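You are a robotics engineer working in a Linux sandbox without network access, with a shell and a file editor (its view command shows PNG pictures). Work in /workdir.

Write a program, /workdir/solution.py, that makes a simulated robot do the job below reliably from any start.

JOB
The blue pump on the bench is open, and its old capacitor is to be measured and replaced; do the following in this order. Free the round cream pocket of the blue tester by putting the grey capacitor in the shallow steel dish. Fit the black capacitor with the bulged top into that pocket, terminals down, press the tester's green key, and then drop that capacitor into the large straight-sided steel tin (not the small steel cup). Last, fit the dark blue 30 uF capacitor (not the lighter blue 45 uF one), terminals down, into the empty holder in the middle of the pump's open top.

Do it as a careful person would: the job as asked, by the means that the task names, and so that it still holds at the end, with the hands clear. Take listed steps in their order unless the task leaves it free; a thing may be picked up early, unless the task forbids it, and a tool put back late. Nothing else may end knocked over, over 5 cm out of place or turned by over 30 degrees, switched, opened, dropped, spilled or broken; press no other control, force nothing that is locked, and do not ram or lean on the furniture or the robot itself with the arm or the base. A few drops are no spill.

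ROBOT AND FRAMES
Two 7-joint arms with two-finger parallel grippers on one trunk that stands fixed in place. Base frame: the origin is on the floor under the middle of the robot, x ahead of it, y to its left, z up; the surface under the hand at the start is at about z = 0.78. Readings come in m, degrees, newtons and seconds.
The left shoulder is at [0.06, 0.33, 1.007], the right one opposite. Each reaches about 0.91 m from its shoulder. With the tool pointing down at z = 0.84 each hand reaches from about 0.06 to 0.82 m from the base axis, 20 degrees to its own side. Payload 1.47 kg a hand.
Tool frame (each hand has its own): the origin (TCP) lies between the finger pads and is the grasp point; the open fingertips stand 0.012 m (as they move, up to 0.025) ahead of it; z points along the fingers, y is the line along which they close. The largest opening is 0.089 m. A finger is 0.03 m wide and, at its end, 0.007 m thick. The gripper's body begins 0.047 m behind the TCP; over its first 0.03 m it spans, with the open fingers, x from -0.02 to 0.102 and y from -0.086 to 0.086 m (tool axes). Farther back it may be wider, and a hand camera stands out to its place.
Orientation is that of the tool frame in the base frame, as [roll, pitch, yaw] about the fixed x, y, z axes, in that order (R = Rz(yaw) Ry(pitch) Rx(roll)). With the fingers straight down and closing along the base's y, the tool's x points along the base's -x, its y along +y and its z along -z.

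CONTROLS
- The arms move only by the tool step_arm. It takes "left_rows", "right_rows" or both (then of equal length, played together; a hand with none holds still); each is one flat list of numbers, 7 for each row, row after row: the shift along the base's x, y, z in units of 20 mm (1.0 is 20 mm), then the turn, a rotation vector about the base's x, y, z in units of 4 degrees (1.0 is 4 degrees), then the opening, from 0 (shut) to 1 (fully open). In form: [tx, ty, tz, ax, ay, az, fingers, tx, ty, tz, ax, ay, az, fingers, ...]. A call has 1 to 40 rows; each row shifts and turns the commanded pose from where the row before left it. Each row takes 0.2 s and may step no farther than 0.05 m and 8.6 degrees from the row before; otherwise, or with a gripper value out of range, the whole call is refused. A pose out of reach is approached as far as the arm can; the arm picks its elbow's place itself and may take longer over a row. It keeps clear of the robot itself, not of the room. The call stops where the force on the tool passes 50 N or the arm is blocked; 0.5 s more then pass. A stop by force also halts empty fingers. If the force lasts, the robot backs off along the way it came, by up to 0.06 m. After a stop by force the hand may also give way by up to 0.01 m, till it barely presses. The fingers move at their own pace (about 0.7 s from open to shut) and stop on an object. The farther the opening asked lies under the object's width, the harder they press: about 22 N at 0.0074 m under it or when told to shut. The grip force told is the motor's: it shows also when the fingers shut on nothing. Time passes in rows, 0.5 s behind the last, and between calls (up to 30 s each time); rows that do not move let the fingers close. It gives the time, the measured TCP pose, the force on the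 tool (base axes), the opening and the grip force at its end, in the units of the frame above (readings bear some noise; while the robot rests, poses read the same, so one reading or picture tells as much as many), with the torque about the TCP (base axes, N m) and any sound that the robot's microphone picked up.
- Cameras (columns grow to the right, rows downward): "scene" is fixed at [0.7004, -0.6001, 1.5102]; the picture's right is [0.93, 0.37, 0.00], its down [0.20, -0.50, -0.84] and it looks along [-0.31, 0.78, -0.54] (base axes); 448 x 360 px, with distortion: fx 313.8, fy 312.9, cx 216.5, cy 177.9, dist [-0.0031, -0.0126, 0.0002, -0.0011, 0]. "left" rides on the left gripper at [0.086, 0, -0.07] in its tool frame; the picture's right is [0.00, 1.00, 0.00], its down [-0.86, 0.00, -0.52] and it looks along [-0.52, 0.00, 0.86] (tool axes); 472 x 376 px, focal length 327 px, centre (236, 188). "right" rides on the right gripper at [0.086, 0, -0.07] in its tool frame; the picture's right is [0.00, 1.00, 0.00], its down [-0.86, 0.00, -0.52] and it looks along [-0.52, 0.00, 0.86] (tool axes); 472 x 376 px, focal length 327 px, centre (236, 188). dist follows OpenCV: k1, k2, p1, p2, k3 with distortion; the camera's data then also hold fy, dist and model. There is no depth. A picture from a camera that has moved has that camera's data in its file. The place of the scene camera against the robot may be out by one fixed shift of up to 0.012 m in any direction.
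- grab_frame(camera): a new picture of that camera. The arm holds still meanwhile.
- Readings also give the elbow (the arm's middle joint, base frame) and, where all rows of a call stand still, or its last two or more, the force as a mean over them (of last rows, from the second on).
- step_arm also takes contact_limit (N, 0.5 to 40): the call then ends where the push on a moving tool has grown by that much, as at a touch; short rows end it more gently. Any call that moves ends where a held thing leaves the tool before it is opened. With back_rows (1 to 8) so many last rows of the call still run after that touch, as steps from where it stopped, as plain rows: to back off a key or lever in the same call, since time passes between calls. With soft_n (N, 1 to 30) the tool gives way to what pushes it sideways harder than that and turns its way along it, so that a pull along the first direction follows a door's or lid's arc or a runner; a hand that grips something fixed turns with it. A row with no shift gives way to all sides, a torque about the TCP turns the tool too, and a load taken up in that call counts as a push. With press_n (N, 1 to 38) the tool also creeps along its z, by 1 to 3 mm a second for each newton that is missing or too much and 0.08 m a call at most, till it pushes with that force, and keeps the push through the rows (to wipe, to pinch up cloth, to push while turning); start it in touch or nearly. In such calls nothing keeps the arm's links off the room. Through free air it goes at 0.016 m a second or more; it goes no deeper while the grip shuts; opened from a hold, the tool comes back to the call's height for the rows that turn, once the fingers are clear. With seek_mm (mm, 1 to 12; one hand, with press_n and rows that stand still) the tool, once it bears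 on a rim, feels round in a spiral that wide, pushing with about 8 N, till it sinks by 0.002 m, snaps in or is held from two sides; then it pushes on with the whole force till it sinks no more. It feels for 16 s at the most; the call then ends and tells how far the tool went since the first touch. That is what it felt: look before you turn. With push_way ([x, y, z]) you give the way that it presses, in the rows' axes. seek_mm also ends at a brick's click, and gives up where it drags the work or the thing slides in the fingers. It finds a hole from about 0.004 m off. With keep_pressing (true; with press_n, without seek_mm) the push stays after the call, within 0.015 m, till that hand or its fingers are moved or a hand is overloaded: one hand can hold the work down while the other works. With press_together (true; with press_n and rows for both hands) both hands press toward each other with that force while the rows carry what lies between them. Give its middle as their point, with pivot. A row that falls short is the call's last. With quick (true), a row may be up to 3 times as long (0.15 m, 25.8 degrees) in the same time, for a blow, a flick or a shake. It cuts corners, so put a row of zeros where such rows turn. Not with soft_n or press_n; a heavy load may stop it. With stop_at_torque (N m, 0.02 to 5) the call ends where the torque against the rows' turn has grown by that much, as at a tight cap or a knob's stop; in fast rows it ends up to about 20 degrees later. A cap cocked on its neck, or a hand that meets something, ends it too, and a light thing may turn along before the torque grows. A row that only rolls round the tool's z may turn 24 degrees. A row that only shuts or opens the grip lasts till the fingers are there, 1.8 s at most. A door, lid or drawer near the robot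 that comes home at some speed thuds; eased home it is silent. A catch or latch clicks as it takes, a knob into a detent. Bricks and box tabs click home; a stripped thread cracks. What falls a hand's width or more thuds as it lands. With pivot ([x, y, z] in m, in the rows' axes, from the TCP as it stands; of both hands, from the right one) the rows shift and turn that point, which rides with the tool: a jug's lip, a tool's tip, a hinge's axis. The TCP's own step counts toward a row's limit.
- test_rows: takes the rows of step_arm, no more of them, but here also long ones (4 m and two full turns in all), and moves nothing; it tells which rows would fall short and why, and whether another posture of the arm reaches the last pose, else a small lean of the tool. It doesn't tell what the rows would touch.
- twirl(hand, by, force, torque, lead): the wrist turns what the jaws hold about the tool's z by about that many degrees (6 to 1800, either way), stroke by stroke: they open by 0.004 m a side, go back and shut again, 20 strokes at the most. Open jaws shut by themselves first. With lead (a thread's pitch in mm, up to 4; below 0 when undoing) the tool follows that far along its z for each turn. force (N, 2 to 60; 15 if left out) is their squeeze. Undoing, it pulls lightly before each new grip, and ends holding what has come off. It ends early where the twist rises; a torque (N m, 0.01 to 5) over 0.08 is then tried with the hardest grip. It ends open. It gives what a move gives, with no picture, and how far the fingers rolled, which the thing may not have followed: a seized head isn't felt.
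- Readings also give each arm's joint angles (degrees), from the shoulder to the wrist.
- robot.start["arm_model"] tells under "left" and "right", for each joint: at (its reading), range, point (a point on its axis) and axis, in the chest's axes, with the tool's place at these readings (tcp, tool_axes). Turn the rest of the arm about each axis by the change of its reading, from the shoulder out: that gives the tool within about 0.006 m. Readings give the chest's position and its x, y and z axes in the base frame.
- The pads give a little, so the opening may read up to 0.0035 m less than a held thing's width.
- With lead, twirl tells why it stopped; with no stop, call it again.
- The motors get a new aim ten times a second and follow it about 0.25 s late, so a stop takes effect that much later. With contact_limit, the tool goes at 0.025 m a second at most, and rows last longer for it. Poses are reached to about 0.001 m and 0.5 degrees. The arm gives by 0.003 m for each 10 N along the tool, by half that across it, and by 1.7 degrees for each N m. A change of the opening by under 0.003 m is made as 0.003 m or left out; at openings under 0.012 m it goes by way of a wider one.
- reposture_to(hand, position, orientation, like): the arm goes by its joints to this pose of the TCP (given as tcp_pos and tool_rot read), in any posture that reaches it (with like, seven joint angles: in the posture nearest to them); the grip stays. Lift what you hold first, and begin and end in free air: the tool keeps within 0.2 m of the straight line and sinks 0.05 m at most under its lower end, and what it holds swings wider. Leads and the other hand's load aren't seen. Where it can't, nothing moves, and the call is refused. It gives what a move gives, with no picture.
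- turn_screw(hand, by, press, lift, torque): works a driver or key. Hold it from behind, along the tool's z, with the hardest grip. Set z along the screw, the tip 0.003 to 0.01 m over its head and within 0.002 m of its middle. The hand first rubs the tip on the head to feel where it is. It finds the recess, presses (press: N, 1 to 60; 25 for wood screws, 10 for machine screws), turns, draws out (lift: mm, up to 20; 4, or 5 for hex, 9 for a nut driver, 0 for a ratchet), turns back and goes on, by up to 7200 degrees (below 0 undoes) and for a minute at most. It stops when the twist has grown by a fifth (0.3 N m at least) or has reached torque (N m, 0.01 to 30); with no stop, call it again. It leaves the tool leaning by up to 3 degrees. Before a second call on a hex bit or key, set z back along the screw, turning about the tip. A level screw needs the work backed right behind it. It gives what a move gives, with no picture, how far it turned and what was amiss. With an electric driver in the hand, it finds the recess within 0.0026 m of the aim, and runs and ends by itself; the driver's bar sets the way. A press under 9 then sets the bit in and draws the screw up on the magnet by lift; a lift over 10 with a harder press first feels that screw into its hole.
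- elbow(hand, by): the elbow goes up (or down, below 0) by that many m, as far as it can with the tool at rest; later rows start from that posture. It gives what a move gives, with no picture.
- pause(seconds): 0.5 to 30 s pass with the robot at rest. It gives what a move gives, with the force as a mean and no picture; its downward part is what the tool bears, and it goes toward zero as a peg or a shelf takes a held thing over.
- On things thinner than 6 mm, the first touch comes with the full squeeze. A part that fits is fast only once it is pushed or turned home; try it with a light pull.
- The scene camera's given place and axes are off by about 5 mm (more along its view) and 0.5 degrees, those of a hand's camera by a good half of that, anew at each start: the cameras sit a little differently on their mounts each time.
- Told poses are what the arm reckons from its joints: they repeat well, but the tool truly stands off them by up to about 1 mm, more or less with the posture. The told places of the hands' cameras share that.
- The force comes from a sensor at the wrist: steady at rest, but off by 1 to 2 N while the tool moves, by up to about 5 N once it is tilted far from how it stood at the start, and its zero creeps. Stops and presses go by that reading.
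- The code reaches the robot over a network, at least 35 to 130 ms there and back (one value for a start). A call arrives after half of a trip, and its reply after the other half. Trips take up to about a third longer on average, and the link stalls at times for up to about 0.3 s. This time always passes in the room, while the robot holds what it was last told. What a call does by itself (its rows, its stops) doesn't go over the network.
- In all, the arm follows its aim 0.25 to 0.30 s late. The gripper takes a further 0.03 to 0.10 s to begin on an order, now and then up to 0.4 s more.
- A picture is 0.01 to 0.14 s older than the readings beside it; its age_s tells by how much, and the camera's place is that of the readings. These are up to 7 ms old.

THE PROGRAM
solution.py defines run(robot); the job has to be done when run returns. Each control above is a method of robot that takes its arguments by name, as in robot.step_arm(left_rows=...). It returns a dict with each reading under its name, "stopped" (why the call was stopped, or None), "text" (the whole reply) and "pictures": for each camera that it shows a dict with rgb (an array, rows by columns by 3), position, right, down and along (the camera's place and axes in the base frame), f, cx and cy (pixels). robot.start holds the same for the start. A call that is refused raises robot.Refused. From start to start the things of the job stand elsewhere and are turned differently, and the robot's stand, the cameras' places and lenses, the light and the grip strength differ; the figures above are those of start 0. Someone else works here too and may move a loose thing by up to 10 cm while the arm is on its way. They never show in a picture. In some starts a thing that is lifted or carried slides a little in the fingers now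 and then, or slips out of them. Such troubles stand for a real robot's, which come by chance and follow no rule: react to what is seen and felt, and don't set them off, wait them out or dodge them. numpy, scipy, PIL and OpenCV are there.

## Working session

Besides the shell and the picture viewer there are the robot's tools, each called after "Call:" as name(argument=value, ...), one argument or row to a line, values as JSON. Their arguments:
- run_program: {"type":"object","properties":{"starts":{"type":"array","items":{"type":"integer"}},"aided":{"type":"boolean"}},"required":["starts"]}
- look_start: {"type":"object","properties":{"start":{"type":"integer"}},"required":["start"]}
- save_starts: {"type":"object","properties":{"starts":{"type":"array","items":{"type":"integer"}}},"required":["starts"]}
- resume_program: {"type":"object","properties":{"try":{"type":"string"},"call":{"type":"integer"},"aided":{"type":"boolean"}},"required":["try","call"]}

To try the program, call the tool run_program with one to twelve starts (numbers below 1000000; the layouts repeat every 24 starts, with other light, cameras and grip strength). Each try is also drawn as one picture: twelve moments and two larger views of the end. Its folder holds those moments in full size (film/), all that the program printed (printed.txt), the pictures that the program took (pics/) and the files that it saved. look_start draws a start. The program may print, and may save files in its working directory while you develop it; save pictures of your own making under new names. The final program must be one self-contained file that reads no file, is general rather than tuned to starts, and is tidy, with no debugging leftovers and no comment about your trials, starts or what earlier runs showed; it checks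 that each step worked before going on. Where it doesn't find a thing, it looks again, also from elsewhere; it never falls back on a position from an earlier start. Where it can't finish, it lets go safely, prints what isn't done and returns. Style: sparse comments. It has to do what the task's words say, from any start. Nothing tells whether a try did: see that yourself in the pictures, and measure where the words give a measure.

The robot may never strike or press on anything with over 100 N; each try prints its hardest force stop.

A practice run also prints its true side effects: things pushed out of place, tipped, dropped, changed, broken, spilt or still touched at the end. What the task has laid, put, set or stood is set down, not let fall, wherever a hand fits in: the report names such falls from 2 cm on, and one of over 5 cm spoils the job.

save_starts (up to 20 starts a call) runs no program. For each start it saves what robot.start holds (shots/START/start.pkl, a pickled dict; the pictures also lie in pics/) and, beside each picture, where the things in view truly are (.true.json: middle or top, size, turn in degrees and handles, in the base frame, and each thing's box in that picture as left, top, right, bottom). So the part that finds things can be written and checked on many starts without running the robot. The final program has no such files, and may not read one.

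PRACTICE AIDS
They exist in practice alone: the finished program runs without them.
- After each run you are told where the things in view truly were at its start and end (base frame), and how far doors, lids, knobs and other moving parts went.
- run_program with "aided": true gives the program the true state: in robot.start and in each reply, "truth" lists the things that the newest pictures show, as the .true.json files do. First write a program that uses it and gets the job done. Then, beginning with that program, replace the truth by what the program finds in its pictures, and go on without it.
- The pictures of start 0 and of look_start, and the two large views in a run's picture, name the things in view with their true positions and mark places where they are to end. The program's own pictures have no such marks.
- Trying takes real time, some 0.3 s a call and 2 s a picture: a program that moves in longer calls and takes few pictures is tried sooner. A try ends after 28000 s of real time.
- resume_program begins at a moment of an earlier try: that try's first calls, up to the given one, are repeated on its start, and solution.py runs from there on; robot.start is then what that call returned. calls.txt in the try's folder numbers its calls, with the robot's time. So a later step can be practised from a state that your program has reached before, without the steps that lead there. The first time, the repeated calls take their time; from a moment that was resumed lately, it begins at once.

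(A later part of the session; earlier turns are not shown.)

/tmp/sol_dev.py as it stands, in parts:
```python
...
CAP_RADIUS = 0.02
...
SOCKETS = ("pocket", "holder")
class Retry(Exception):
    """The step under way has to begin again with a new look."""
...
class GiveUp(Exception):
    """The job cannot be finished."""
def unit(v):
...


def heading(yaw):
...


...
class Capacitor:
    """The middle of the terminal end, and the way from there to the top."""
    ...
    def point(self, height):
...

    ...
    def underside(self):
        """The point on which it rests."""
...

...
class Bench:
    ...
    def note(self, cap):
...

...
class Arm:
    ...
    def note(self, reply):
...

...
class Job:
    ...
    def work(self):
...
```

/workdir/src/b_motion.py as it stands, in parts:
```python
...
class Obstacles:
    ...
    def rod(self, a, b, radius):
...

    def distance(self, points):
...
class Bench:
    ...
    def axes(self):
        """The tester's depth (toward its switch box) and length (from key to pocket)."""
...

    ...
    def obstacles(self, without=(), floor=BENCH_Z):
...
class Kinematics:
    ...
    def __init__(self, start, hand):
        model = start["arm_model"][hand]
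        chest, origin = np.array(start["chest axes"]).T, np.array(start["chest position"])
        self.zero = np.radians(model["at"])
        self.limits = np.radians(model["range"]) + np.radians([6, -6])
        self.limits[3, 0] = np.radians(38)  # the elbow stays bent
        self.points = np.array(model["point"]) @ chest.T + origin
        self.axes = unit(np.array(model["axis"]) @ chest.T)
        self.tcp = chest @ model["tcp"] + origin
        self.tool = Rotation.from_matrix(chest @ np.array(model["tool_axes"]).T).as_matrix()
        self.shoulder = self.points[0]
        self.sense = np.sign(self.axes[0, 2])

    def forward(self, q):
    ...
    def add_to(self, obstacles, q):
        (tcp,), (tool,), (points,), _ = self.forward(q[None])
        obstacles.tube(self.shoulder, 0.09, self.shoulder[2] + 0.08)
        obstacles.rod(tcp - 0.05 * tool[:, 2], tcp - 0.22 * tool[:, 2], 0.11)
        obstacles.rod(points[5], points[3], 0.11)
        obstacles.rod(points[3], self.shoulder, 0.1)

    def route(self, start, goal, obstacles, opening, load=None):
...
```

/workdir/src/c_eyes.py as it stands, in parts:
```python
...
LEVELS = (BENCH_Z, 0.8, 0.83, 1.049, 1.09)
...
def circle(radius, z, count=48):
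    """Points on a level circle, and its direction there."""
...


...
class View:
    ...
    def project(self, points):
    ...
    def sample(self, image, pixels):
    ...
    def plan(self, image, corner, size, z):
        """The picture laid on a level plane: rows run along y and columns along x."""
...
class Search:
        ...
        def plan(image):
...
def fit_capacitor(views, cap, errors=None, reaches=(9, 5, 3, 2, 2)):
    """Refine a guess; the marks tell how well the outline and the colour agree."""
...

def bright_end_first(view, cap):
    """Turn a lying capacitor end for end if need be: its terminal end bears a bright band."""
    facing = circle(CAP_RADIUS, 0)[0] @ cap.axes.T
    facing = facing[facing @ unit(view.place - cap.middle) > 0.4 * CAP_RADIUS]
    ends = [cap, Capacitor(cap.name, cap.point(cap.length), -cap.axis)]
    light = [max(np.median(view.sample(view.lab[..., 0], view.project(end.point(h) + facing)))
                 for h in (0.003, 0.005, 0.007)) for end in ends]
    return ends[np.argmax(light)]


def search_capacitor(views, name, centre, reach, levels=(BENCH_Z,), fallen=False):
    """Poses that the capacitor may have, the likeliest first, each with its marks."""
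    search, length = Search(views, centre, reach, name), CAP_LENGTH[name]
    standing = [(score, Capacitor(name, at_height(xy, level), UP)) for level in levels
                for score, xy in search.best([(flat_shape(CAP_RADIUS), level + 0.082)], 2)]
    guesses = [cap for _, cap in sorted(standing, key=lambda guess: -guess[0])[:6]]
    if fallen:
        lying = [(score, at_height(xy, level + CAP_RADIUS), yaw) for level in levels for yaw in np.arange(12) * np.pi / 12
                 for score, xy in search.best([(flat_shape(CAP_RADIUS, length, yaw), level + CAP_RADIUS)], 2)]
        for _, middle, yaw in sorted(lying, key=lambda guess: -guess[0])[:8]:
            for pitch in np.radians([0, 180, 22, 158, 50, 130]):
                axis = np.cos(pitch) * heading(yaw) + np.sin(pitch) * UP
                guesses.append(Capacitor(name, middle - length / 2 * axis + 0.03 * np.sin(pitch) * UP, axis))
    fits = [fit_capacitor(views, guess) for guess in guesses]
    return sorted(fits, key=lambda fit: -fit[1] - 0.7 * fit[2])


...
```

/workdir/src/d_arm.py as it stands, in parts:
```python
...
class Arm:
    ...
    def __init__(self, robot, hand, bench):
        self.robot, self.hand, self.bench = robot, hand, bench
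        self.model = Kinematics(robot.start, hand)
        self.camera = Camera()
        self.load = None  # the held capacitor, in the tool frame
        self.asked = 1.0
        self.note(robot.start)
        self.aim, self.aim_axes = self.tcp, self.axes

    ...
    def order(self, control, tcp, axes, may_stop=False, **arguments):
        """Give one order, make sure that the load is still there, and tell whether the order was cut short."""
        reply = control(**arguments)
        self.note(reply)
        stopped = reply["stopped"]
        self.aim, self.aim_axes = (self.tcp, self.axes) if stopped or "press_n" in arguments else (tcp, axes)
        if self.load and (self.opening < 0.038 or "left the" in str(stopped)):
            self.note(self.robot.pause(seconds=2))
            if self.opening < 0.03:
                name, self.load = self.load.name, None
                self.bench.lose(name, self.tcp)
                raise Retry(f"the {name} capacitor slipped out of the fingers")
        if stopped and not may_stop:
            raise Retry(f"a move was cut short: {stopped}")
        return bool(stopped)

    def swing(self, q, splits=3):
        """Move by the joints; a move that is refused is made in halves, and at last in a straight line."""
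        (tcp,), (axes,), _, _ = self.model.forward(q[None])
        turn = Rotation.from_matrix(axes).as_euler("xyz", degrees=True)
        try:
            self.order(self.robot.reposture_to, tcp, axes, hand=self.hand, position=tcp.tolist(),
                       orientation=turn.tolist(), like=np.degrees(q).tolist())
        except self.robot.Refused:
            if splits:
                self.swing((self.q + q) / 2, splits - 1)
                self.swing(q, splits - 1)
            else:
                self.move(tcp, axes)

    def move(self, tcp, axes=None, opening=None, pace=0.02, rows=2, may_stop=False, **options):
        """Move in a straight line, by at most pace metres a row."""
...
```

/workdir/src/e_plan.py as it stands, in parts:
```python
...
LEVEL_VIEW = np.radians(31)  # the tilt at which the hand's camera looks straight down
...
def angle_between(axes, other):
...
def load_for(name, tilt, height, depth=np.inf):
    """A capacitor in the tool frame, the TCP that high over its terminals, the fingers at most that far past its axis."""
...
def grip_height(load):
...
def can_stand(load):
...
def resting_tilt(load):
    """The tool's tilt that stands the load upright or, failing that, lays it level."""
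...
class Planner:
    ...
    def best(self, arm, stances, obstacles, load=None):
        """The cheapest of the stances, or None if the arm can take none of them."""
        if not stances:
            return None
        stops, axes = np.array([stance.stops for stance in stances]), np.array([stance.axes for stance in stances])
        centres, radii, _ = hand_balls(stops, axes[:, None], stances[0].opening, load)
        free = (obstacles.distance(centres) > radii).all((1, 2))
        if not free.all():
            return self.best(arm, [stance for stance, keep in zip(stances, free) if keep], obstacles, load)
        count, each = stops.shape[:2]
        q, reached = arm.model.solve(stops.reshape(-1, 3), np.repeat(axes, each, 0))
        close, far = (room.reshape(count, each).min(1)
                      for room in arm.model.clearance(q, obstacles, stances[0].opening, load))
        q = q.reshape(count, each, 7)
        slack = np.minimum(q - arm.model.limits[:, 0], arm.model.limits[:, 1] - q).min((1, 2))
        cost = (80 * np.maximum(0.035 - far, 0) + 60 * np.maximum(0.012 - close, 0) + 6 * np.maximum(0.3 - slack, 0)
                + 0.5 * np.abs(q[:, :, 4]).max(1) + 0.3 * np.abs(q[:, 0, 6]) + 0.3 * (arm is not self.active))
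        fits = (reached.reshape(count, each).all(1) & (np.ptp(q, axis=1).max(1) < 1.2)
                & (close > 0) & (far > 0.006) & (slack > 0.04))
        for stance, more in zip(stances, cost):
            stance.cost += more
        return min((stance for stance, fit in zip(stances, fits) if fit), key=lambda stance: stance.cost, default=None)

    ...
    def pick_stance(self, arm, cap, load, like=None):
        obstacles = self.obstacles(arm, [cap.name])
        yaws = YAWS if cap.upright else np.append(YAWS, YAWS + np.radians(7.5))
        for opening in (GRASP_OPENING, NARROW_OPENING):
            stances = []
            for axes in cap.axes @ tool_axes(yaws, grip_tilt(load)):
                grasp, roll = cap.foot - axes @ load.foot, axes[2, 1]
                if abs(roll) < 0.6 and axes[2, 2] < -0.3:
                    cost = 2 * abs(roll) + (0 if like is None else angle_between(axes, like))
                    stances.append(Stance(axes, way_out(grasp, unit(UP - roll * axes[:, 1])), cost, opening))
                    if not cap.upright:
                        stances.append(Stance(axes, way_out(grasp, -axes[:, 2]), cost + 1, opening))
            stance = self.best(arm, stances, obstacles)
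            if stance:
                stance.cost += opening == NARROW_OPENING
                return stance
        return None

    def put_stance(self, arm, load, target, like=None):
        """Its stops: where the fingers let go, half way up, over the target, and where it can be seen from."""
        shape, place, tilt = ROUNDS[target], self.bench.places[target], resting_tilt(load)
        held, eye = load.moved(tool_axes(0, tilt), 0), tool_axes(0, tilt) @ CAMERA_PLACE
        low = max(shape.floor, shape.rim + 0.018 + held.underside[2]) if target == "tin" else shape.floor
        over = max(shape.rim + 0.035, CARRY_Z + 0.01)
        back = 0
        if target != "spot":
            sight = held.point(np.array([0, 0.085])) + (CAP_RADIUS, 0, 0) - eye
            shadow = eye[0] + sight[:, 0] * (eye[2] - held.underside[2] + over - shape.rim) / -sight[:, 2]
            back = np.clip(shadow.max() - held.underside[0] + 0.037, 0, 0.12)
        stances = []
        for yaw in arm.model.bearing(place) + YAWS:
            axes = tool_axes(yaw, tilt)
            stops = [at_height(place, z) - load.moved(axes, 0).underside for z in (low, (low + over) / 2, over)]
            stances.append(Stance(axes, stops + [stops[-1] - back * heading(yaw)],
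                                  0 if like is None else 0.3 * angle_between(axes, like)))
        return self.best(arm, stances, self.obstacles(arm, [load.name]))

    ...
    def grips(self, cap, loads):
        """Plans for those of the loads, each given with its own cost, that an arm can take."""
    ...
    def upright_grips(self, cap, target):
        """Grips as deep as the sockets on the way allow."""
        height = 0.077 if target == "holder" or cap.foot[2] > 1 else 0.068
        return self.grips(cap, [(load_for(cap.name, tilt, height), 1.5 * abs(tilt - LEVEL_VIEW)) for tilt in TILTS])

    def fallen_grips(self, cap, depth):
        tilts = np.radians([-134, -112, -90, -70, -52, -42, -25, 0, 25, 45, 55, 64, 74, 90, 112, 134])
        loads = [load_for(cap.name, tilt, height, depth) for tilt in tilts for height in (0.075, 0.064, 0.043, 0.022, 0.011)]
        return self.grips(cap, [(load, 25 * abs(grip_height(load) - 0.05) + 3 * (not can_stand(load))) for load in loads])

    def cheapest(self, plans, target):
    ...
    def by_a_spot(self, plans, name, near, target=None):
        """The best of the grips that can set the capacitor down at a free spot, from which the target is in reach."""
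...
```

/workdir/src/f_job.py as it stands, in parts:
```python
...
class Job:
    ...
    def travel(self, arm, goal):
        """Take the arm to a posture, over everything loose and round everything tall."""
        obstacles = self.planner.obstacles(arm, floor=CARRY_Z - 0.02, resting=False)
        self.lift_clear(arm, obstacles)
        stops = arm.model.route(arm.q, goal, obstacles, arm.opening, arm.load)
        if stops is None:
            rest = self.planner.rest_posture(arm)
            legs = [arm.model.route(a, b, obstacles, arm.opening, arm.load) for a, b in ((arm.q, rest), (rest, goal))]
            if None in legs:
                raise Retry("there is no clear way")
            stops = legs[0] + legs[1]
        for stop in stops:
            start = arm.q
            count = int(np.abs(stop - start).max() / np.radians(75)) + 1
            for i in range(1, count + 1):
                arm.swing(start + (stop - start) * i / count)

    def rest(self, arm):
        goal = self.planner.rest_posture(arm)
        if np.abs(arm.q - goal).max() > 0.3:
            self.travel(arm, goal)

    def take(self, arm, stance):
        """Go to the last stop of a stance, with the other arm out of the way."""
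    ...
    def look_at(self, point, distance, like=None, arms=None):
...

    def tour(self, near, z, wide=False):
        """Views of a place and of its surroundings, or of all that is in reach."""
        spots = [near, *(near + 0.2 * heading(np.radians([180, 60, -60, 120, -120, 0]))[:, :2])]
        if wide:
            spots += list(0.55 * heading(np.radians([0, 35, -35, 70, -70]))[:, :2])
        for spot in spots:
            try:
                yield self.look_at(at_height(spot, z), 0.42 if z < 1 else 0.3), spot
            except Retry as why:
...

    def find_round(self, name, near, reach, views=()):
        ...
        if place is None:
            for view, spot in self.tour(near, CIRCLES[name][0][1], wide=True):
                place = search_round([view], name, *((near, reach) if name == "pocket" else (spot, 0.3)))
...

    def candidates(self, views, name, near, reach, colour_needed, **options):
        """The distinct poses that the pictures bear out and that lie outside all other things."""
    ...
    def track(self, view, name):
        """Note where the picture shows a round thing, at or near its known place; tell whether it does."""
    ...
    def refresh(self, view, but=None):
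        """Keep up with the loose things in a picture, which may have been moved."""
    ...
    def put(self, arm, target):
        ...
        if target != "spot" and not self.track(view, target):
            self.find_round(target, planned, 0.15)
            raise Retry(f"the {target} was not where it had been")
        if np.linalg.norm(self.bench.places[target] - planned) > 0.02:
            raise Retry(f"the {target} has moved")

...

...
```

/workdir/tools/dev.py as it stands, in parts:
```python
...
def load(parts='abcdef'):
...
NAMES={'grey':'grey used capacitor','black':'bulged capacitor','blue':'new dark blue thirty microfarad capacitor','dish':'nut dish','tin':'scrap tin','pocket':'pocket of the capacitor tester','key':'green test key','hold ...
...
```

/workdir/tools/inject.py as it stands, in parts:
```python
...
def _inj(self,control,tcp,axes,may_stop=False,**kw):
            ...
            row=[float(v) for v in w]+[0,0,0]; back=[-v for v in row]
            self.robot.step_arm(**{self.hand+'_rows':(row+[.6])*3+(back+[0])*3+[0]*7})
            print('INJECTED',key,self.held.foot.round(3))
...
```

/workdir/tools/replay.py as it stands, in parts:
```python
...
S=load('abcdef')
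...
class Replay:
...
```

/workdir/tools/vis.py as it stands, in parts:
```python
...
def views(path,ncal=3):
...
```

View /workdir/v/a1.png

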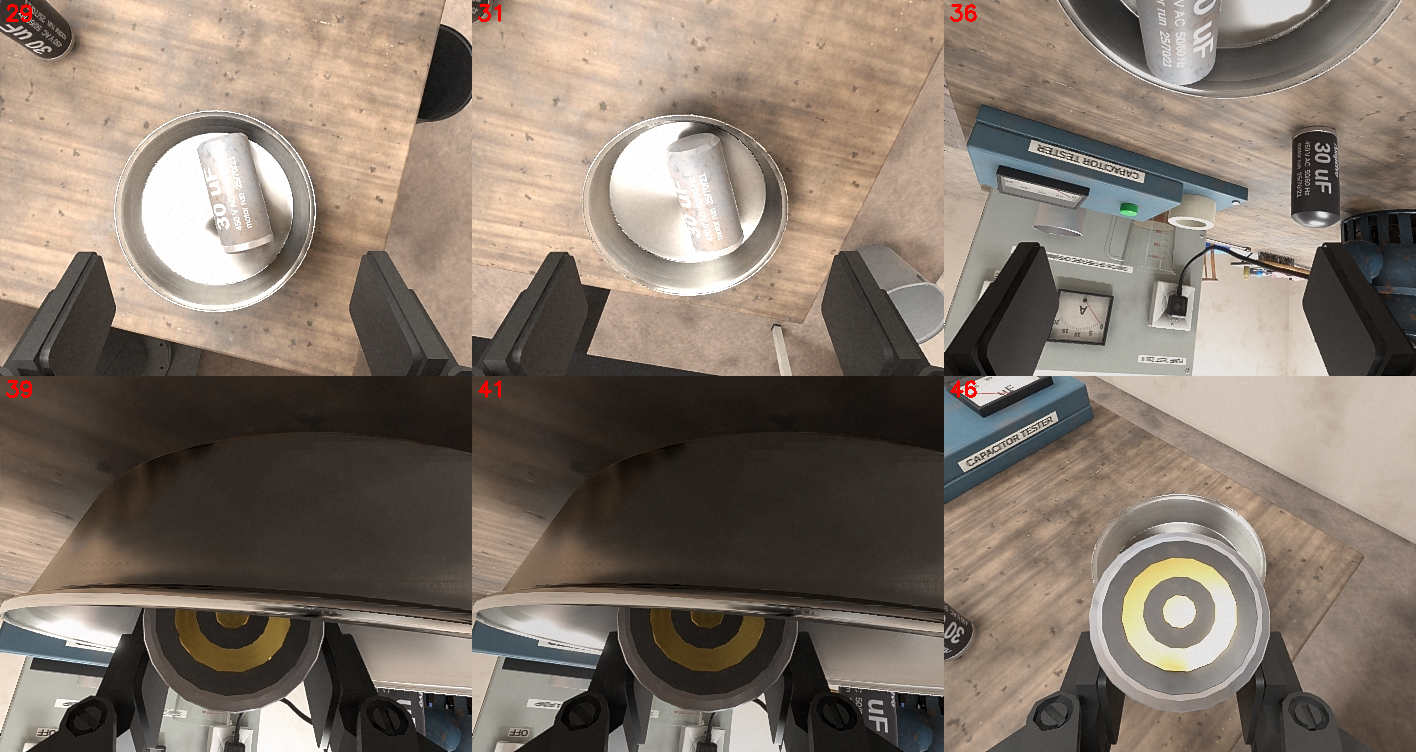

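```bash
cd /workdir && cat > tools/t_find.py <<'EOF'
import sys; sys.path.insert(0,'tools')
from replay import *
import io,contextlib
_fit=S.fit_capacitor; out=[]
def fit(views,cap,*a,**k):
    r=_fit(views,cap,*a,**k); who=sys._getframe(1).f_code.co_name
    if who in('find_capacitor','follow','pick') and (who!='follow' or sys._getframe(2).f_code.co_name=='confirm'):
        T=cur['R'].log[cur['R'].i][2].get('truth',[]); T=T['things'] if isinstance(T,dict) else T
        t=[x for x in T if x['name']==NAMES[cap.name]]
        err=np.linalg.norm(r[0].middle-t[0]['centre'])*1000 if t else -1
        out.append(f"{path[5:]} {cur['R'].i} {who:14s} {cap.name:5s} s{r[1]:.2f} c{r[2]:.2f} err {err:.0f} az {r[0].axis[2]:.2f} tilt {t[0]['tilt'] if t else ''} base {np.linalg.norm(views[0].place-views[-1].place):.2f}")
    return r
S.fit_capacitor=fit; cur={}
for path in sys.argv[1:]:
    R=Replay(path,175 if path.endswith('017_start0') else 999); cur['R']=R; J=S.Job(R)
    with contextlib.redirect_stdout(io.StringIO()):
        try: J.work()
        except End: pass
print('\n'.join(out))
EOF
(python tools/t_find.py runs/017_start{0,1,2,3} > v/f1.txt & python tools/t_find.py runs/017_start{4,5,6,7} > v/f2.txt; wait); cat v/f1.txt v/f2.txt | grep find_cap; cat v/f1.txt v/f2.txt | grep -v find_cap | awk '{s=substr($5,2)+0; c=substr($6,2)+0; if (s<0.55||c<0.4||$8>4) print}'
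```

```text
Still running in the background as job /tmp/bash_jobs.1000/c6c78e397cc9 (pid 4473).
```

```bash
cat /tmp/bash_jobs.1000/c6c78e397cc9/stdout /tmp/bash_jobs.1000/c6c78e397cc9/stderr; cd /workdir; cat v/f1.txt v/f2.txt | grep -v find_cap | wc -l
```

```text
017_start0 35 find_capacitor grey  s0.61 c0.80 err 3 az 1.00 tilt 0 base 0.11
017_start0 133 find_capacitor black s0.58 c0.67 err 2 az -0.47 tilt 115 base 0.05
017_start1 34 find_capacitor grey  s0.39 c0.78 err 17 az 1.00 tilt 0 base 0.15
017_start1 42 find_capacitor grey  s0.41 c0.74 err 205 az -0.25 tilt 0 base 0.15
017_start1 56 find_capacitor grey  s0.41 c0.63 err 206 az -0.15 tilt 0 base 0.11
017_start1 60 find_capacitor grey  s0.64 c0.83 err 2 az 1.00 tilt 0 base 0.11
017_start2 94 find_capacitor black s0.36 c0.88 err 732 az 0.21 tilt 0 base 0.04
017_start3 26 find_capacitor grey  s0.51 c0.81 err 5 az 0.99 tilt 0 base 0.11
017_start3 105 find_capacitor black s0.75 c0.80 err 2 az 1.00 tilt 0 base 0.11
017_start4 31 find_capacitor grey  s0.52 c0.80 err 1 az -0.23 tilt 90 base 0.11
017_start4 75 find_capacitor grey  s0.35 c0.36 err 27 az 0.30 tilt 180 base 0.08
017_start4 81 find_capacitor grey  s0.46 c0.36 err 24 az 0.79 tilt 180 base 0.10
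017_start4 87 find_capacitor grey  s0.39 c0.26 err 311 az 1.00 tilt 180 base 0.14
017_start4 96 find_capacitor grey  s0.59 c0.55 err 316 az 0.17 tilt 180 base 0.01
017_start4 104 find_capacitor grey  s0.59 c0.48 err 348 az -0.17 tilt 180 base 0.01
017_start5 24 find_capacitor grey  s0.66 c0.89 err 2 az 1.00 tilt 0 base 0.06
017_start5 70 find_capacitor black s0.66 c0.73 err 4 az -0.01 tilt 90 base 0.11
017_start6 52 find_capacitor black s0.35 c0.62 err 27 az 0.52 tilt 90 base 0.10
017_start6 68 find_capacitor black s0.43 c0.87 err 15 az 0.14 tilt 90 base 0.11
017_start6 74 find_capacitor black s0.60 c0.86 err 7 az -0.01 tilt 90 base 0.13
017_start6 95 find_capacitor black s0.63 c0.81 err 2 az -0.03 tilt 90 base 0.11
017_start6 115 find_capacitor black s0.54 c0.89 err 4 az 0.02 tilt 90 base 0.11
017_start6 192 find_capacitor black s0.72 c0.83 err 1 az 1.00 tilt 0 base 0.08
017_start7 40 find_capacitor grey  s0.67 c0.90 err 2 az 1.00 tilt 0 base 0.06
017_start7 150 find_capacitor blue  s0.79 c0.65 err 1 az -0.07 tilt 90 base 0.00
017_start0 17 pick           grey  s0.56 c0.19 err 1 az 1.00 tilt 0 base 0.00
017_start0 64 pick           black s0.61 c0.38 err 1 az 1.00 tilt 0 base 0.00
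017_start0 105 pick           black s0.54 c0.84 err 2 az 1.00 tilt 0 base 0.00
017_start0 168 pick           black s0.48 c0.47 err 1 az 0.00 tilt 90 base 0.00
017_start4 39 pick           grey  s0.19 c0.00 err 2 az -0.19 tilt 90 base 0.00
017_start4 54 follow         grey  s0.30 c0.32 err 10 az 1.00 tilt 180 base 0.00
017_start4 98 follow         grey  s0.35 c0.44 err 313 az 0.24 tilt 180 base 0.00
017_start5 76 pick           black s0.62 c0.27 err 1 az 0.00 tilt 90 base 0.00
017_start5 161 follow         blue  s0.73 c0.35 err 1 az 1.00 tilt 0 base 0.00
017_start6 76 follow         black s0.47 c0.79 err 10 az 0.01 tilt 90 base 0.00
017_start6 79 pick           black s0.48 c0.69 err 11 az 0.02 tilt 90 base 0.00
017_start7 111 pick           black s0.53 c0.77 err 2 az 1.00 tilt 0 base 0.00
141
```

```bash
cd /workdir && ls runs | tail -30 | tr '\n' ' '; grep -n -B6 -A3 REFUSED runs/014_start40/trace.txt | head -40 | cut -c1-170; cat > /tmp/t.py <<'EOF'
import pickle,numpy as np
L=pickle.load(open('runs/014_start40/log.pkl','rb'))
for i,(n,k,r,st) in enumerate(L[-8:]):
    if n!='grab_frame': print(n,np.round(k.get('like',[0])),r['left_joint angles'],r['right_joint angles'])
EOF
python /tmp/t.py; tail -12 runs/014_start40/calls.txt | cut -c1-400
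```

```text
010_start24 010_start26 010_start27 010_start28 011_start28 012_start28 013_start28 014_start29 014_start30 014_start31 014_start32 014_start33 014_start34 014_start35 014_start36 014_start37 014_start38 014_start39 014_start40 015_start40 016_start28 017_start0 017_start1 017_start2 017_start3 017_start4 017_start5 017_start6 017_start7 018_start4 97-97 143.6 pick/move/order r [0.5431, -0.3819, 0.8602] [-179.9, -62.1, -15.2] F [-0.1, -1.1, 0.2] o 0.0655 0.0  
98-98 grab_frame transfer/pick/look right #98
99-99 145.1 grip/move/order r [0.5432, -0.3818, 0.8601] [180.0, -62.1, -15.1] F [-0.2, -1.0, 0.2] o 0.0397 22.2  
100-100 grab_frame transfer/pick/look right #100
101-101 146.9 pick/move/order r [0.5429, -0.3825, 0.9008] [-179.9, -62.1, -15.1] F [-0.3, -1.2, -1.1] o 0.0397 21.3  
102-102 148.8 lift_clear/move/order r [0.543, -0.3818, 0.9902] [179.9, -62.1, -15.0] F [-0.6, -1.4, -0.9] o 0.0397 22.2  
103:103 reposture_to REFUSED it found no way there; nothing moved
104:104 reposture_to REFUSED it found no way there; nothing moved
105:105 reposture_to REFUSED it found no way there; nothing moved
106:106 reposture_to REFUSED it found no way there; nothing moved
107:107 reposture_to REFUSED it found no way there; nothing moved
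108:108 reposture_to REFUSED it found no way there; nothing moved
109:109 reposture_to REFUSED it found no way there; nothing moved
110:110 reposture_to REFUSED it found no way there; nothing moved
111:111 reposture_to REFUSED it found no way there; nothing moved
112:112 reposture_to REFUSED it found no way there; nothing moved
113:113 reposture_to REFUSED it found no way there; nothing moved
114:114 reposture_to REFUSED it found no way there; nothing moved
115:115 reposture_to REFUSED it found no way there; nothing moved
116:116 reposture_to REFUSED it found no way there; nothing moved
117-117 156.5 travel/swing/order r [0.5383, -0.3857, 0.984] [-179.6, -61.6, -22.2] F [-0.4, -1.1, -0.9] o 0.0397 21.6  
118-118 grab_frame let_go/put/look right #104
119-119 157.8 lower/move/order r [0.5382, -0.3864, 0.9846] [-179.7, -61.1, -22.1] F [-0.3, -0.9, -0.8] o 0.0397 21.7  
reposture_to [ 13.  -4.   2. 155.  53. -40. -26.] [-47.9, -40.5, -0.7, 99.7, -1.0, 100.8, 1.0] [8.0, -3.8, 6.5, 154.7, 53.2, -40.2, -25.7]
step_arm [0] [-47.9, -40.5, -0.7, 99.7, -1.0, 100.8, 1.0] [8.0, -4.1, 6.6, 154.3, 54.4, -39.3, -27.0]
step_arm [0] [-47.8, -40.5, -0.8, 99.7, -1.0, 100.8, 1.0] [8.8, 15.5, 1.1, 157.0, 34.3, -55.0, -4.9]
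pause [0] [-47.9, -40.5, -0.7, 99.7, -1.0, 100.8, 1.0] [8.7, 15.5, 1.1, 157.1, 34.2, -55.0, -4.8]
step_arm [0] [-47.9, -40.5, -0.7, 99.7, -1.0, 100.8, 1.0] [10.5, 6.1, 1.3, 157.2, 40.7, -47.8, -12.3]
reposture_to [-20. -17.   1. 128.  20.  26.  -6.] [-47.8, -40.5, -0.7, 99.7, -1.0, 100.8, 1.0] [-18.3, -17.3, -0.8, 128.5, 19.8, 26.4, -5.8]
reposture_to [-50. -41.   0. 100.   0. 101.   0.] [-47.8, -40.5, -0.8, 99.7, -1.0, 100.8, 1.0] [-48.3, -40.7, -0.5, 99.8, -0.9, 100.6, 1.0]
99 145.1 s step_arm
100 145.2 s grab_frame
101 146.9 s step_arm
102 148.8 s step_arm
103 156.5 s reposture_to
104 156.6 s grab_frame
105 157.8 s step_arm
106 161.9 s step_arm
107 164.5 s pause
108 165.7 s step_arm
109 168.1 s reposture_to
110 171.1 s reposture_to
```

```bash
cd /workdir && grep -n -B3 -A6 REFUSED runs/015_start40/trace.txt | head -40 | cut -c1-170; cat runs/015_start40/printed.txt; cat > /tmp/t.py <<'EOF'
import pickle,numpy as np
L=pickle.load(open('runs/015_start40/log.pkl','rb'))
for i,(n,k,r,st) in list(enumerate(L))[100:110]:
    if n!='grab_frame': print(i,n,np.round(k.get('like',[0])),r['right_joint angles'],r['right_tcp_pos'],r['right_tool_rot'])
EOF
python /tmp/t.py
```

```text
[6.9, -7.2, 1.7, 158.2, 36.3, -36.6, -18.8]
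no [-17.   3.   0. 116.   0.  -1.   0.] it found no way there; nothing moved
ok [  1.  -5.   1. 148.  27. -28. -14.] [5.0, -4.8, -2.7, 147.5, 27.9, -27.6, -14.8] [ 0.599 -0.392  1.028] [0.599, -0.393, 1.0284]
ok [ -5.  -2.   1. 137.  18. -19.  -9.] [3.2, -2.1, -7.0, 137.0, 19.0, -18.7, -10.5] [ 0.644 -0.419  1.068] [0.6438, -0.418, 1.0688]
ok [-11.   0.   0. 127.   9. -10.  -5.] [0.7, 0.5, -10.9, 126.2, 10.4, -9.4, -5.9] [ 0.675 -0.462  1.11 ] [0.6756, -0.4615, 1.1101]
ok [-17.   3.   0. 116.   0.  -1.   0.] [-17.8, 3.0, 1.4, 115.8, 2.8, -0.6, -2.7] [ 0.691 -0.519  1.15 ] [0.6906, -0.5199, 1.1507]
ok [-19.  13.   0.  94.   0.  11.   0.] [-17.6, 12.6, -1.5, 94.7, 0.0, 10.7, 0.3] [ 0.74  -0.566  1.206] [0.7396, -0.5643, 1.2056]grep: runs/015_start40/trace.txt: No such file or directory
Traceback (most recent call last):
  File "/tmp/t.py", line 2, in <module>
    L=pickle.load(open('runs/015_start40/log.pkl','rb'))
                  ~~~~^^^^^^^^^^^^^^^^^^^^^^^^^^^^^^^^^
FileNotFoundError: [Errno 2] No such file or directory: 'runs/015_start40/log.pkl'
```

```bash
cd /workdir && python - <<'EOF'
import re
def sub(f,a,b):
    s=open(f).read(); assert s.count(a)==1,(f,a,s.count(a)); open(f,'w').write(s.replace(a,b))
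f='src/d_arm.py'
sub(f,'''        self.asked = 1.0
        self.note''','''        self.asked = 1.0
        self.barred = []  # poses that the robot would not take
        self.note''')
sub(f,'''        stopped = reply["stopped"]
        self.aim, self.aim_axes = (self.tcp, self.axes) if stopped or "press_n" in arguments else (tcp, axes)
''','''        stopped = reply["stopped"]
        short = "out of reach" in reply["text"] and np.linalg.norm(self.tcp - tcp) > 0.002
        elsewhere = stopped or short or "press_n" in arguments
        self.aim, self.aim_axes = (self.tcp, self.axes) if elsewhere else (tcp, axes)
''')
sub(f,'''        if stopped and not may_stop:
''','''        if short:
            self.barred.append((tcp, axes))
            raise Retry("a move fell short")
        if stopped and not may_stop:
''')
sub(f,'''a move that is refused is made in halves, and at last in a straight line."""''','''a move that is refused is made in halves."""''')
sub(f,'''            if splits:
                self.swing((self.q + q) / 2, splits - 1)
                self.swing(q, splits - 1)
            else:
                self.move(tcp, axes)
''','''            if not splits:
                raise
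            self.swing((self.q + q) / 2, splits - 1)
            self.swing(q, splits - 1)
''')
f='src/b_motion.py'
sub(f,'''        self.limits[3, 0] = np.radians(38)  # the elbow stays bent
''','''        self.limits[[1, 3], 0] = np.radians([-66, 38])  # the upper arm stays up, and the elbow bent
''')
sub(f,'''        obstacles.rod(points[5], points[3], 0.11)
        obstacles.rod(points[3], self.shoulder, 0.1)
''','''        obstacles.rod(points[5], points[3], 0.12)
        obstacles.rod(points[3], self.shoulder, 0.13)  # as wide as the robot's own guard takes it
''')
f='src/e_plan.py'
sub(f,'''        free = (obstacles.distance(centres) > radii).all((1, 2))
''','''        free = (obstacles.distance(centres) > radii).all((1, 2))
        for tcp, tool in arm.barred:
            free &= (np.linalg.norm(stops - tcp, axis=2).min(1) > 0.035) | ((axes * tool).sum((1, 2)) < 2.8)
''')
sub(f,"+ 0.037, 0, 0.12)","+ 0.037, 0, 0.2)")
sub(f,'''                    cost = 2 * abs(roll) + (0 if like is None else angle_between(axes, like))
''','''                    cost = 2 * abs(roll) + 2 * (1 + axes[2, 2]) + (0 if like is None else angle_between(axes, like))
''')
sub(f,"1.5 * abs(tilt - LEVEL_VIEW))","1.5 * abs(tilt - LEVEL_VIEW) + 2 * np.cos(tilt) - 2)") if 0 else None
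sub(f,'''    def fallen_grips(self, cap, depth):
        tilts = np.radians([-134, -112, -90, -70, -52, -42, -25, 0, 25, 45, 55, 64, 74, 90, 112, 134])
        loads = [load_for(cap.name, tilt, height, depth) for tilt in tilts for height in (0.075, 0.064, 0.043, 0.022, 0.011)]
        return self.grips(cap, [(load, 25 * abs(grip_height(load) - 0.05) + 3 * (not can_stand(load))) for load in loads])
''','''    def fallen_grips(self, cap, depth):
        tilts = np.radians([-134, -112, -90, -70, -52, -42, -25, 0, 25, 45, 55, 64, 74, 90, 112, 134])
        return self.grips(cap, [(load_for(cap.name, tilt, height, depth), 25 * abs(height - 0.05))
                                for tilt in tilts for height in (0.075, 0.064, 0.043, 0.022, 0.011)])
''')
f='src/f_job.py'
sub(f,'''        for stop in stops:
            start = arm.q
            count = int(np.abs(stop - start).max() / np.radians(75)) + 1
            for i in range(1, count + 1):
                arm.swing(start + (stop - start) * i / count)
''','''        try:
            for stop in stops:
                count = int(np.abs(stop - arm.q).max() / np.radians(75)) + 1
                for posture in np.linspace(arm.q, stop, count + 1)[1:]:
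                    arm.swing(posture)
        except self.robot.Refused as why:
            (tcp,), (axes,), _, _ = arm.model.forward(goal[None])
            arm.barred.append((tcp, axes))
            raise Retry(f"the robot refuses the way: {why}")
''')
sub(f,'''            self.find_round(target, planned, 0.15)
            raise Retry(f"the {target} was not where it had been")
''','''            self.find_round(target, planned, 0.15)
            self.take(arm, stance)
''')
EOF
grep -n "def plan(self" -A22 src/e_plan.py; sed -n '/def find_capacitor/,/def track/p' src/f_job.py
```

```text
264:    def plan(self, cap, target):
265-        """Straight to the target if possible; else to stand it up, to lay it in the open, or at least to nudge it."""
266-        if cap.upright:
267-            plans = self.upright_grips(cap, target)
268-            plan = self.cheapest(plans, target) or self.by_a_spot(plans, cap.name, cap.foot, target)
269-            if plan:
270-                return plan
271-        for depth in (0.015, 0.009):
272-            plans = self.fallen_grips(cap, depth)
273-            standing = [plan for plan in plans if can_stand(plan.load)]
274-            direct = [plan for plan in (standing if target in SOCKETS else plans) if resting_tilt(plan.load) > -0.01]
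275-            plan = (self.cheapest(direct, target) or self.by_a_spot(standing, cap.name, cap.foot, target)
276-                    or self.by_a_spot(plans, cap.name, cap.foot))
277-            if plan:
278-                return plan
279-        return None if cap.upright else self.nudge(cap)
    def find_capacitor(self, name):
        """Look for a capacitor that may stand or lie anywhere, and confirm it from two sides."""
        for view, spot in self.tour(self.bench.lost[name], 0.8):
            self.refresh(view, but=name)
            for guess in self.candidates([view], name, spot, 0.24, 0.25, levels=LEVELS, fallen=True)[:3]:
                try:
                    close = self.look_at(guess.middle, 0.25)
                    levels = [level for level in LEVELS if abs(level - guess.underside[2]) < 0.08]
                    for cap in self.candidates([close], name, guess.middle, 0.05, 0.25, levels=levels, fallen=True)[:1]:
                        arm = self.planner.active
                        aside = tool_axes(arm.model.bearing(cap.middle), 0.1 if arm.axes[2, 2] > -0.92 else 1.0)
                        views = [close, self.look_at(cap.middle, 0.24, aside, [arm])]
                        cap = bright_end_first(close, cap) if cap.axis[2] < 0.5 else cap
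                        cap, support, colour = fit_capacitor(views, cap)
                        if support > 0.45 and colour > 0.4:
                            return self.bench.note(cap)
                except Retry as why:
                    print(f"no closer view: {why}")
        raise GiveUp(f"the {name} capacitor cannot be found")

    def track(self, view, name):
```

```bash
cd /workdir && python - <<'EOF'
def sub(f,a,b):
    s=open(f).read(); assert s.count(a)==1,(f,a,s.count(a)); open(f,'w').write(s.replace(a,b))
def between(f,a,b,new):
    s=open(f).read(); i=s.index(a); j=s.index(b,i); open(f,'w').write(s[:i]+new+s[j:])
f='src/e_plan.py'
between(f,'''            standing = [plan for plan in plans if can_stand(plan.load)]''','''        return None if cap.upright else self.nudge''','''            standing, level = ([plan for plan in plans if can_stand(plan.load) == up] for up in (True, False))
            kinds = (level, standing) if target == "dish" else (standing, level)
            for kind in kinds[:1] if target in SOCKETS else kinds:
                if plan := self.cheapest([plan for plan in kind if resting_tilt(plan.load) > -0.01], target):
                    return plan
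            for kind in kinds:
                if plan := self.by_a_spot(kind, cap.name, cap.foot, target if kind is standing else None):
                    return plan
''')
sub(f,'''            plan = self.cheapest(plans, target) or self.by_a_spot(plans, cap.name, cap.foot, target)
            if plan:
''','''            if plan := self.cheapest(plans, target) or self.by_a_spot(plans, cap.name, cap.foot, target):
''')
f='src/f_job.py'
between(f,'''    def find_capacitor(self, name):''','''    def track(self''','''    def look_closer(self, guess):
        """The capacitor near a guess, as two close views bear it out; or None."""
        name, arm = guess.name, None
        search = dict(levels=[level for level in LEVELS if abs(level - guess.underside[2]) < 0.08], fallen=True)
        views = [self.look_at(guess.middle, 0.25)]
        for near in self.candidates(views, name, guess.middle, 0.05, 0.25, **search)[:1]:
            arm, side = self.planner.active, near.axes[:, 0]
            inward = np.copysign(0.08, side @ (arm.model.shoulder - near.middle)) * side
            views.append(self.look_at(near.middle + inward, 0.25, arm.axes, [arm]))
            for cap in self.candidates(views, name, near.middle, 0.04, 0.4, **search)[:1]:
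                return fit_capacitor(views, bright_end_first(views, cap) if cap.axis[2] < 0.5 else cap)[0]
        return None

    def find_capacitor(self, name):
        """Look for a capacitor that may stand or lie anywhere."""
        for view, spot in self.tour(self.bench.lost[name], 0.8):
            self.refresh(view, but=name)
            for guess in self.candidates([view], name, spot, 0.24, 0.25, levels=LEVELS, fallen=True)[:3]:
                try:
                    if cap := self.look_closer(guess):
                        return self.bench.note(cap)
                except Retry as why:
                    print(f"no closer view: {why}")
        raise GiveUp(f"the {name} capacitor cannot be found")

''')
sub(f,"        name, arm = guess.name, None\n","        name = guess.name\n")
sub(f,'''    def tour(self, near, z, wide=False):
        """Views of a place and of its surroundings, or of all that is in reach."""
        spots = [near, *(near + 0.2 * heading(np.radians([180, 60, -60, 120, -120, 0]))[:, :2])]
        if wide:
            spots += list(0.55 * heading(np.radians([0, 35, -35, 70, -70]))[:, :2])
        for spot in spots:
''','''    def tour(self, near, z):
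        """Views of a place, then of its surroundings, then of all that is in reach."""
        around = near + 0.2 * heading(np.radians([180, 60, -60, 120, -120, 0]))[:, :2]
        for spot in (near, *around, *(0.55 * heading(np.radians([0, 35, -35, 70, -70]))[:, :2])):
''')
sub(f,"CIRCLES[name][0][1], wide=True)","CIRCLES[name][0][1])")
f='src/c_eyes.py'
between(f,"def bright_end_first","def search_capacitor",'''def bright_end_first(views, cap):
    """Turn a lying capacitor end for end if need be: its terminal end bears a bright band."""
    def light(view, end):
        facing = circle(CAP_RADIUS, 0)[0] @ cap.axes.T
        facing = facing[facing @ unit(view.place - cap.middle) > 0.4 * CAP_RADIUS]
        return max(np.median(view.sample(view.lab[..., 0], view.project(end.point(height) + facing)))
                   for height in (0.003, 0.005, 0.007))

    ends = cap, Capacitor(cap.name, cap.point(cap.length), -cap.axis)
    return max(ends, key=lambda end: sum(light(view, end) for view in views))


''')
EOF
(python tools/plan_test.py 0 > v/p0.txt & python tools/plan_test.py 1 > v/p1.txt; wait); sort -n v/p0.txt v/p1.txt
```

```text
0 l t 20 0.8+0.0 | l t 10 1.0+0.1 | key [(0.5), (0.6)] | l t 20 0.8+2.1 | l t  0 1.6+0.0 14.3
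1 l t 31 1.1+0.0 | l t 31 0.9+0.7 | key [(2.2), (0.7)] | r t 20 0.8+1.1 | l t 10 1.0+0.4 15.7
2 l t 31 0.5+0.0 | l t 20 0.5+0.0 | key [(1.0), (1.8)] | l t 20 0.5+0.8 | l t 31 1.1+0.4 14.9
3 l t 31 0.5+0.0 | l t 20 0.5+0.0 | key [(0.6), (0.8)] | l t 10 0.7+1.0 | l t 10 0.8+0.6 14.7
4 r t 40 1.9+0.7 | r t 48 1.2+0.0 | key [None, (0.9)] | r t 48 1.3+1.4 | l t 31 1.1+0.5 17.6
5 l t 31 1.1+0.0 | l t 31 0.4+0.7 | key [(2.2), (0.7)] | r t 31 0.8+1.5 | l t  0 1.6+0.3 15.1
6 l t 31 0.4+0.0 | l t 20 0.5+0.0 | key [(0.6), (0.6)] | l t 10 0.7+1.1 | l t 20 0.6+0.2 13.1
7 l t 31 0.4+0.0 | l t 20 0.5+0.0 | key [(0.7), (0.8)] | l t 10 0.7+0.7 | l t 20 0.5+0.3 14.3
8 l t 31 0.5+0.0 | l t 20 0.5+0.0 | key [(0.6), (0.8)] | l t 10 0.7+0.8 | l t 10 0.6+0.6 14.1
9 l t 20 0.8+0.0 | l t 20 0.5+0.5 | key [(0.7), (0.6)] | l t 20 0.8+1.6 | l t 31 1.6+0.2 14.5
10 l t 20 0.8+0.0 | l t 20 0.5+0.5 | key [(0.7), (0.6)] | r t 20 0.8+1.1 | l t 10 0.9+0.4 12.6
11 r t 31 0.8+0.3 | r t 20 0.7+0.0 | key [None, (0.6)] | r t 20 0.5+1.2 | r t 31 0.6+0.6 12.6
12 l t 31 0.8+0.0 | r t 20 1.1+0.3 | key [(2.1), (0.3)] | r t 20 0.5+0.8 | l t 20 0.7+0.5 15.3
13 r t 31 0.8+0.3 | r t 20 0.6+0.0 | key [None, (0.7)] | r t 10 0.7+1.0 | r t 31 0.3+0.5 15.7
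14 l t 20 0.8+0.0 | l t 20 0.4+0.5 | key [(0.7), (0.6)] | r t 20 0.8+1.1 | l t 20 0.7+0.5 14.8
15 r t 20 0.8+0.3 | r t 20 0.5+0.0 | key [None, (0.5)] | r t 31 0.5+1.0 | r t 31 0.6+0.7 14.9
16 r t  0 1.2+0.3 | r t 31 1.5+0.1 | key [None, (0.3)] | r t 10 0.6+0.7 | r t 62 2.3+1.8 16.8
17 l t 20 0.7+0.0 | l t 20 0.4+0.4 | key [(1.1), (0.6)] | r t 20 0.8+1.1 | l t 10 0.9+0.4 15.3
18 l t 20 0.8+0.0 | l t 20 0.5+0.5 | key [(0.7), (0.6)] | r t 20 0.8+1.1 | l t 20 0.8+0.5 15.3
19 r t 20 0.8+0.3 | r t 20 0.5+0.0 | key [(2.7), (0.5)] | r t 20 0.5+0.8 | l t 10 0.9+0.4 13.7
20 r t 20 0.8+0.3 | r t 20 0.5+0.0 | key [None, (0.6)] | r t 20 0.5+1.0 | r t 40 2.6+0.9 14.2
21 r t 10 0.9+0.9 | r t 10 0.8+0.0 | key [None, (0.3)] | r t 20 0.5+0.8 | r t 62 2.3+1.9 17.8
22 l t 31 0.5+0.0 | l t 31 0.4+0.1 | key [(1.0), (1.8)] | l t 31 0.5+1.7 | l t 31 0.5+0.4 15.4
23 l t 31 0.8+0.0 | r t 20 0.9+0.3 | key [(2.1), (0.3)] | r t 20 0.5+0.8 | l t 31 1.6+0.7 13.7
```

```bash
cd /workdir && python - <<'EOF'
def sub(f,a,b):
    s=open(f).read(); assert s.count(a)==1,(f,a,s.count(a)); open(f,'w').write(s.replace(a,b))
f='src/e_plan.py'
sub(f,'''                    cost = 2 * abs(roll) + 2 * (1 + axes[2, 2]) + (0 if like is None else angle_between(axes, like))
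''','''                    slant = 0 if cap.upright else abs(roll) + 1 + axes[2, 2]
                    cost = 2 * slant + (0 if like is None else angle_between(axes, like))
''')
EOF
sed -i 's/_state\[.who.\]=.*/_state["who"]=_state["rng"].choice(["grey","black","black2","blue"],2,replace=False)/' tools/inject.py
python - <<'EOF'
s=open('/workdir/tools/inject.py').read()
s=s.replace("self.robot.step_arm(**{self.hand+'_rows':(row+[.6])*3+(back+[0])*3+[0]*7})","self.robot.step_arm(**{self.hand+'_rows':(row+[.6])*3+(back+[0])*3+[0]*7}); self.robot.step_arm(**{self.hand+'_rows':[0]*7})")
open('/workdir/tools/inject.py','w').write(s)
EOF
cat src/[a-f]_*.py tools/inject.py tools/logger.py > solution.py
```

```text
(no output)
```

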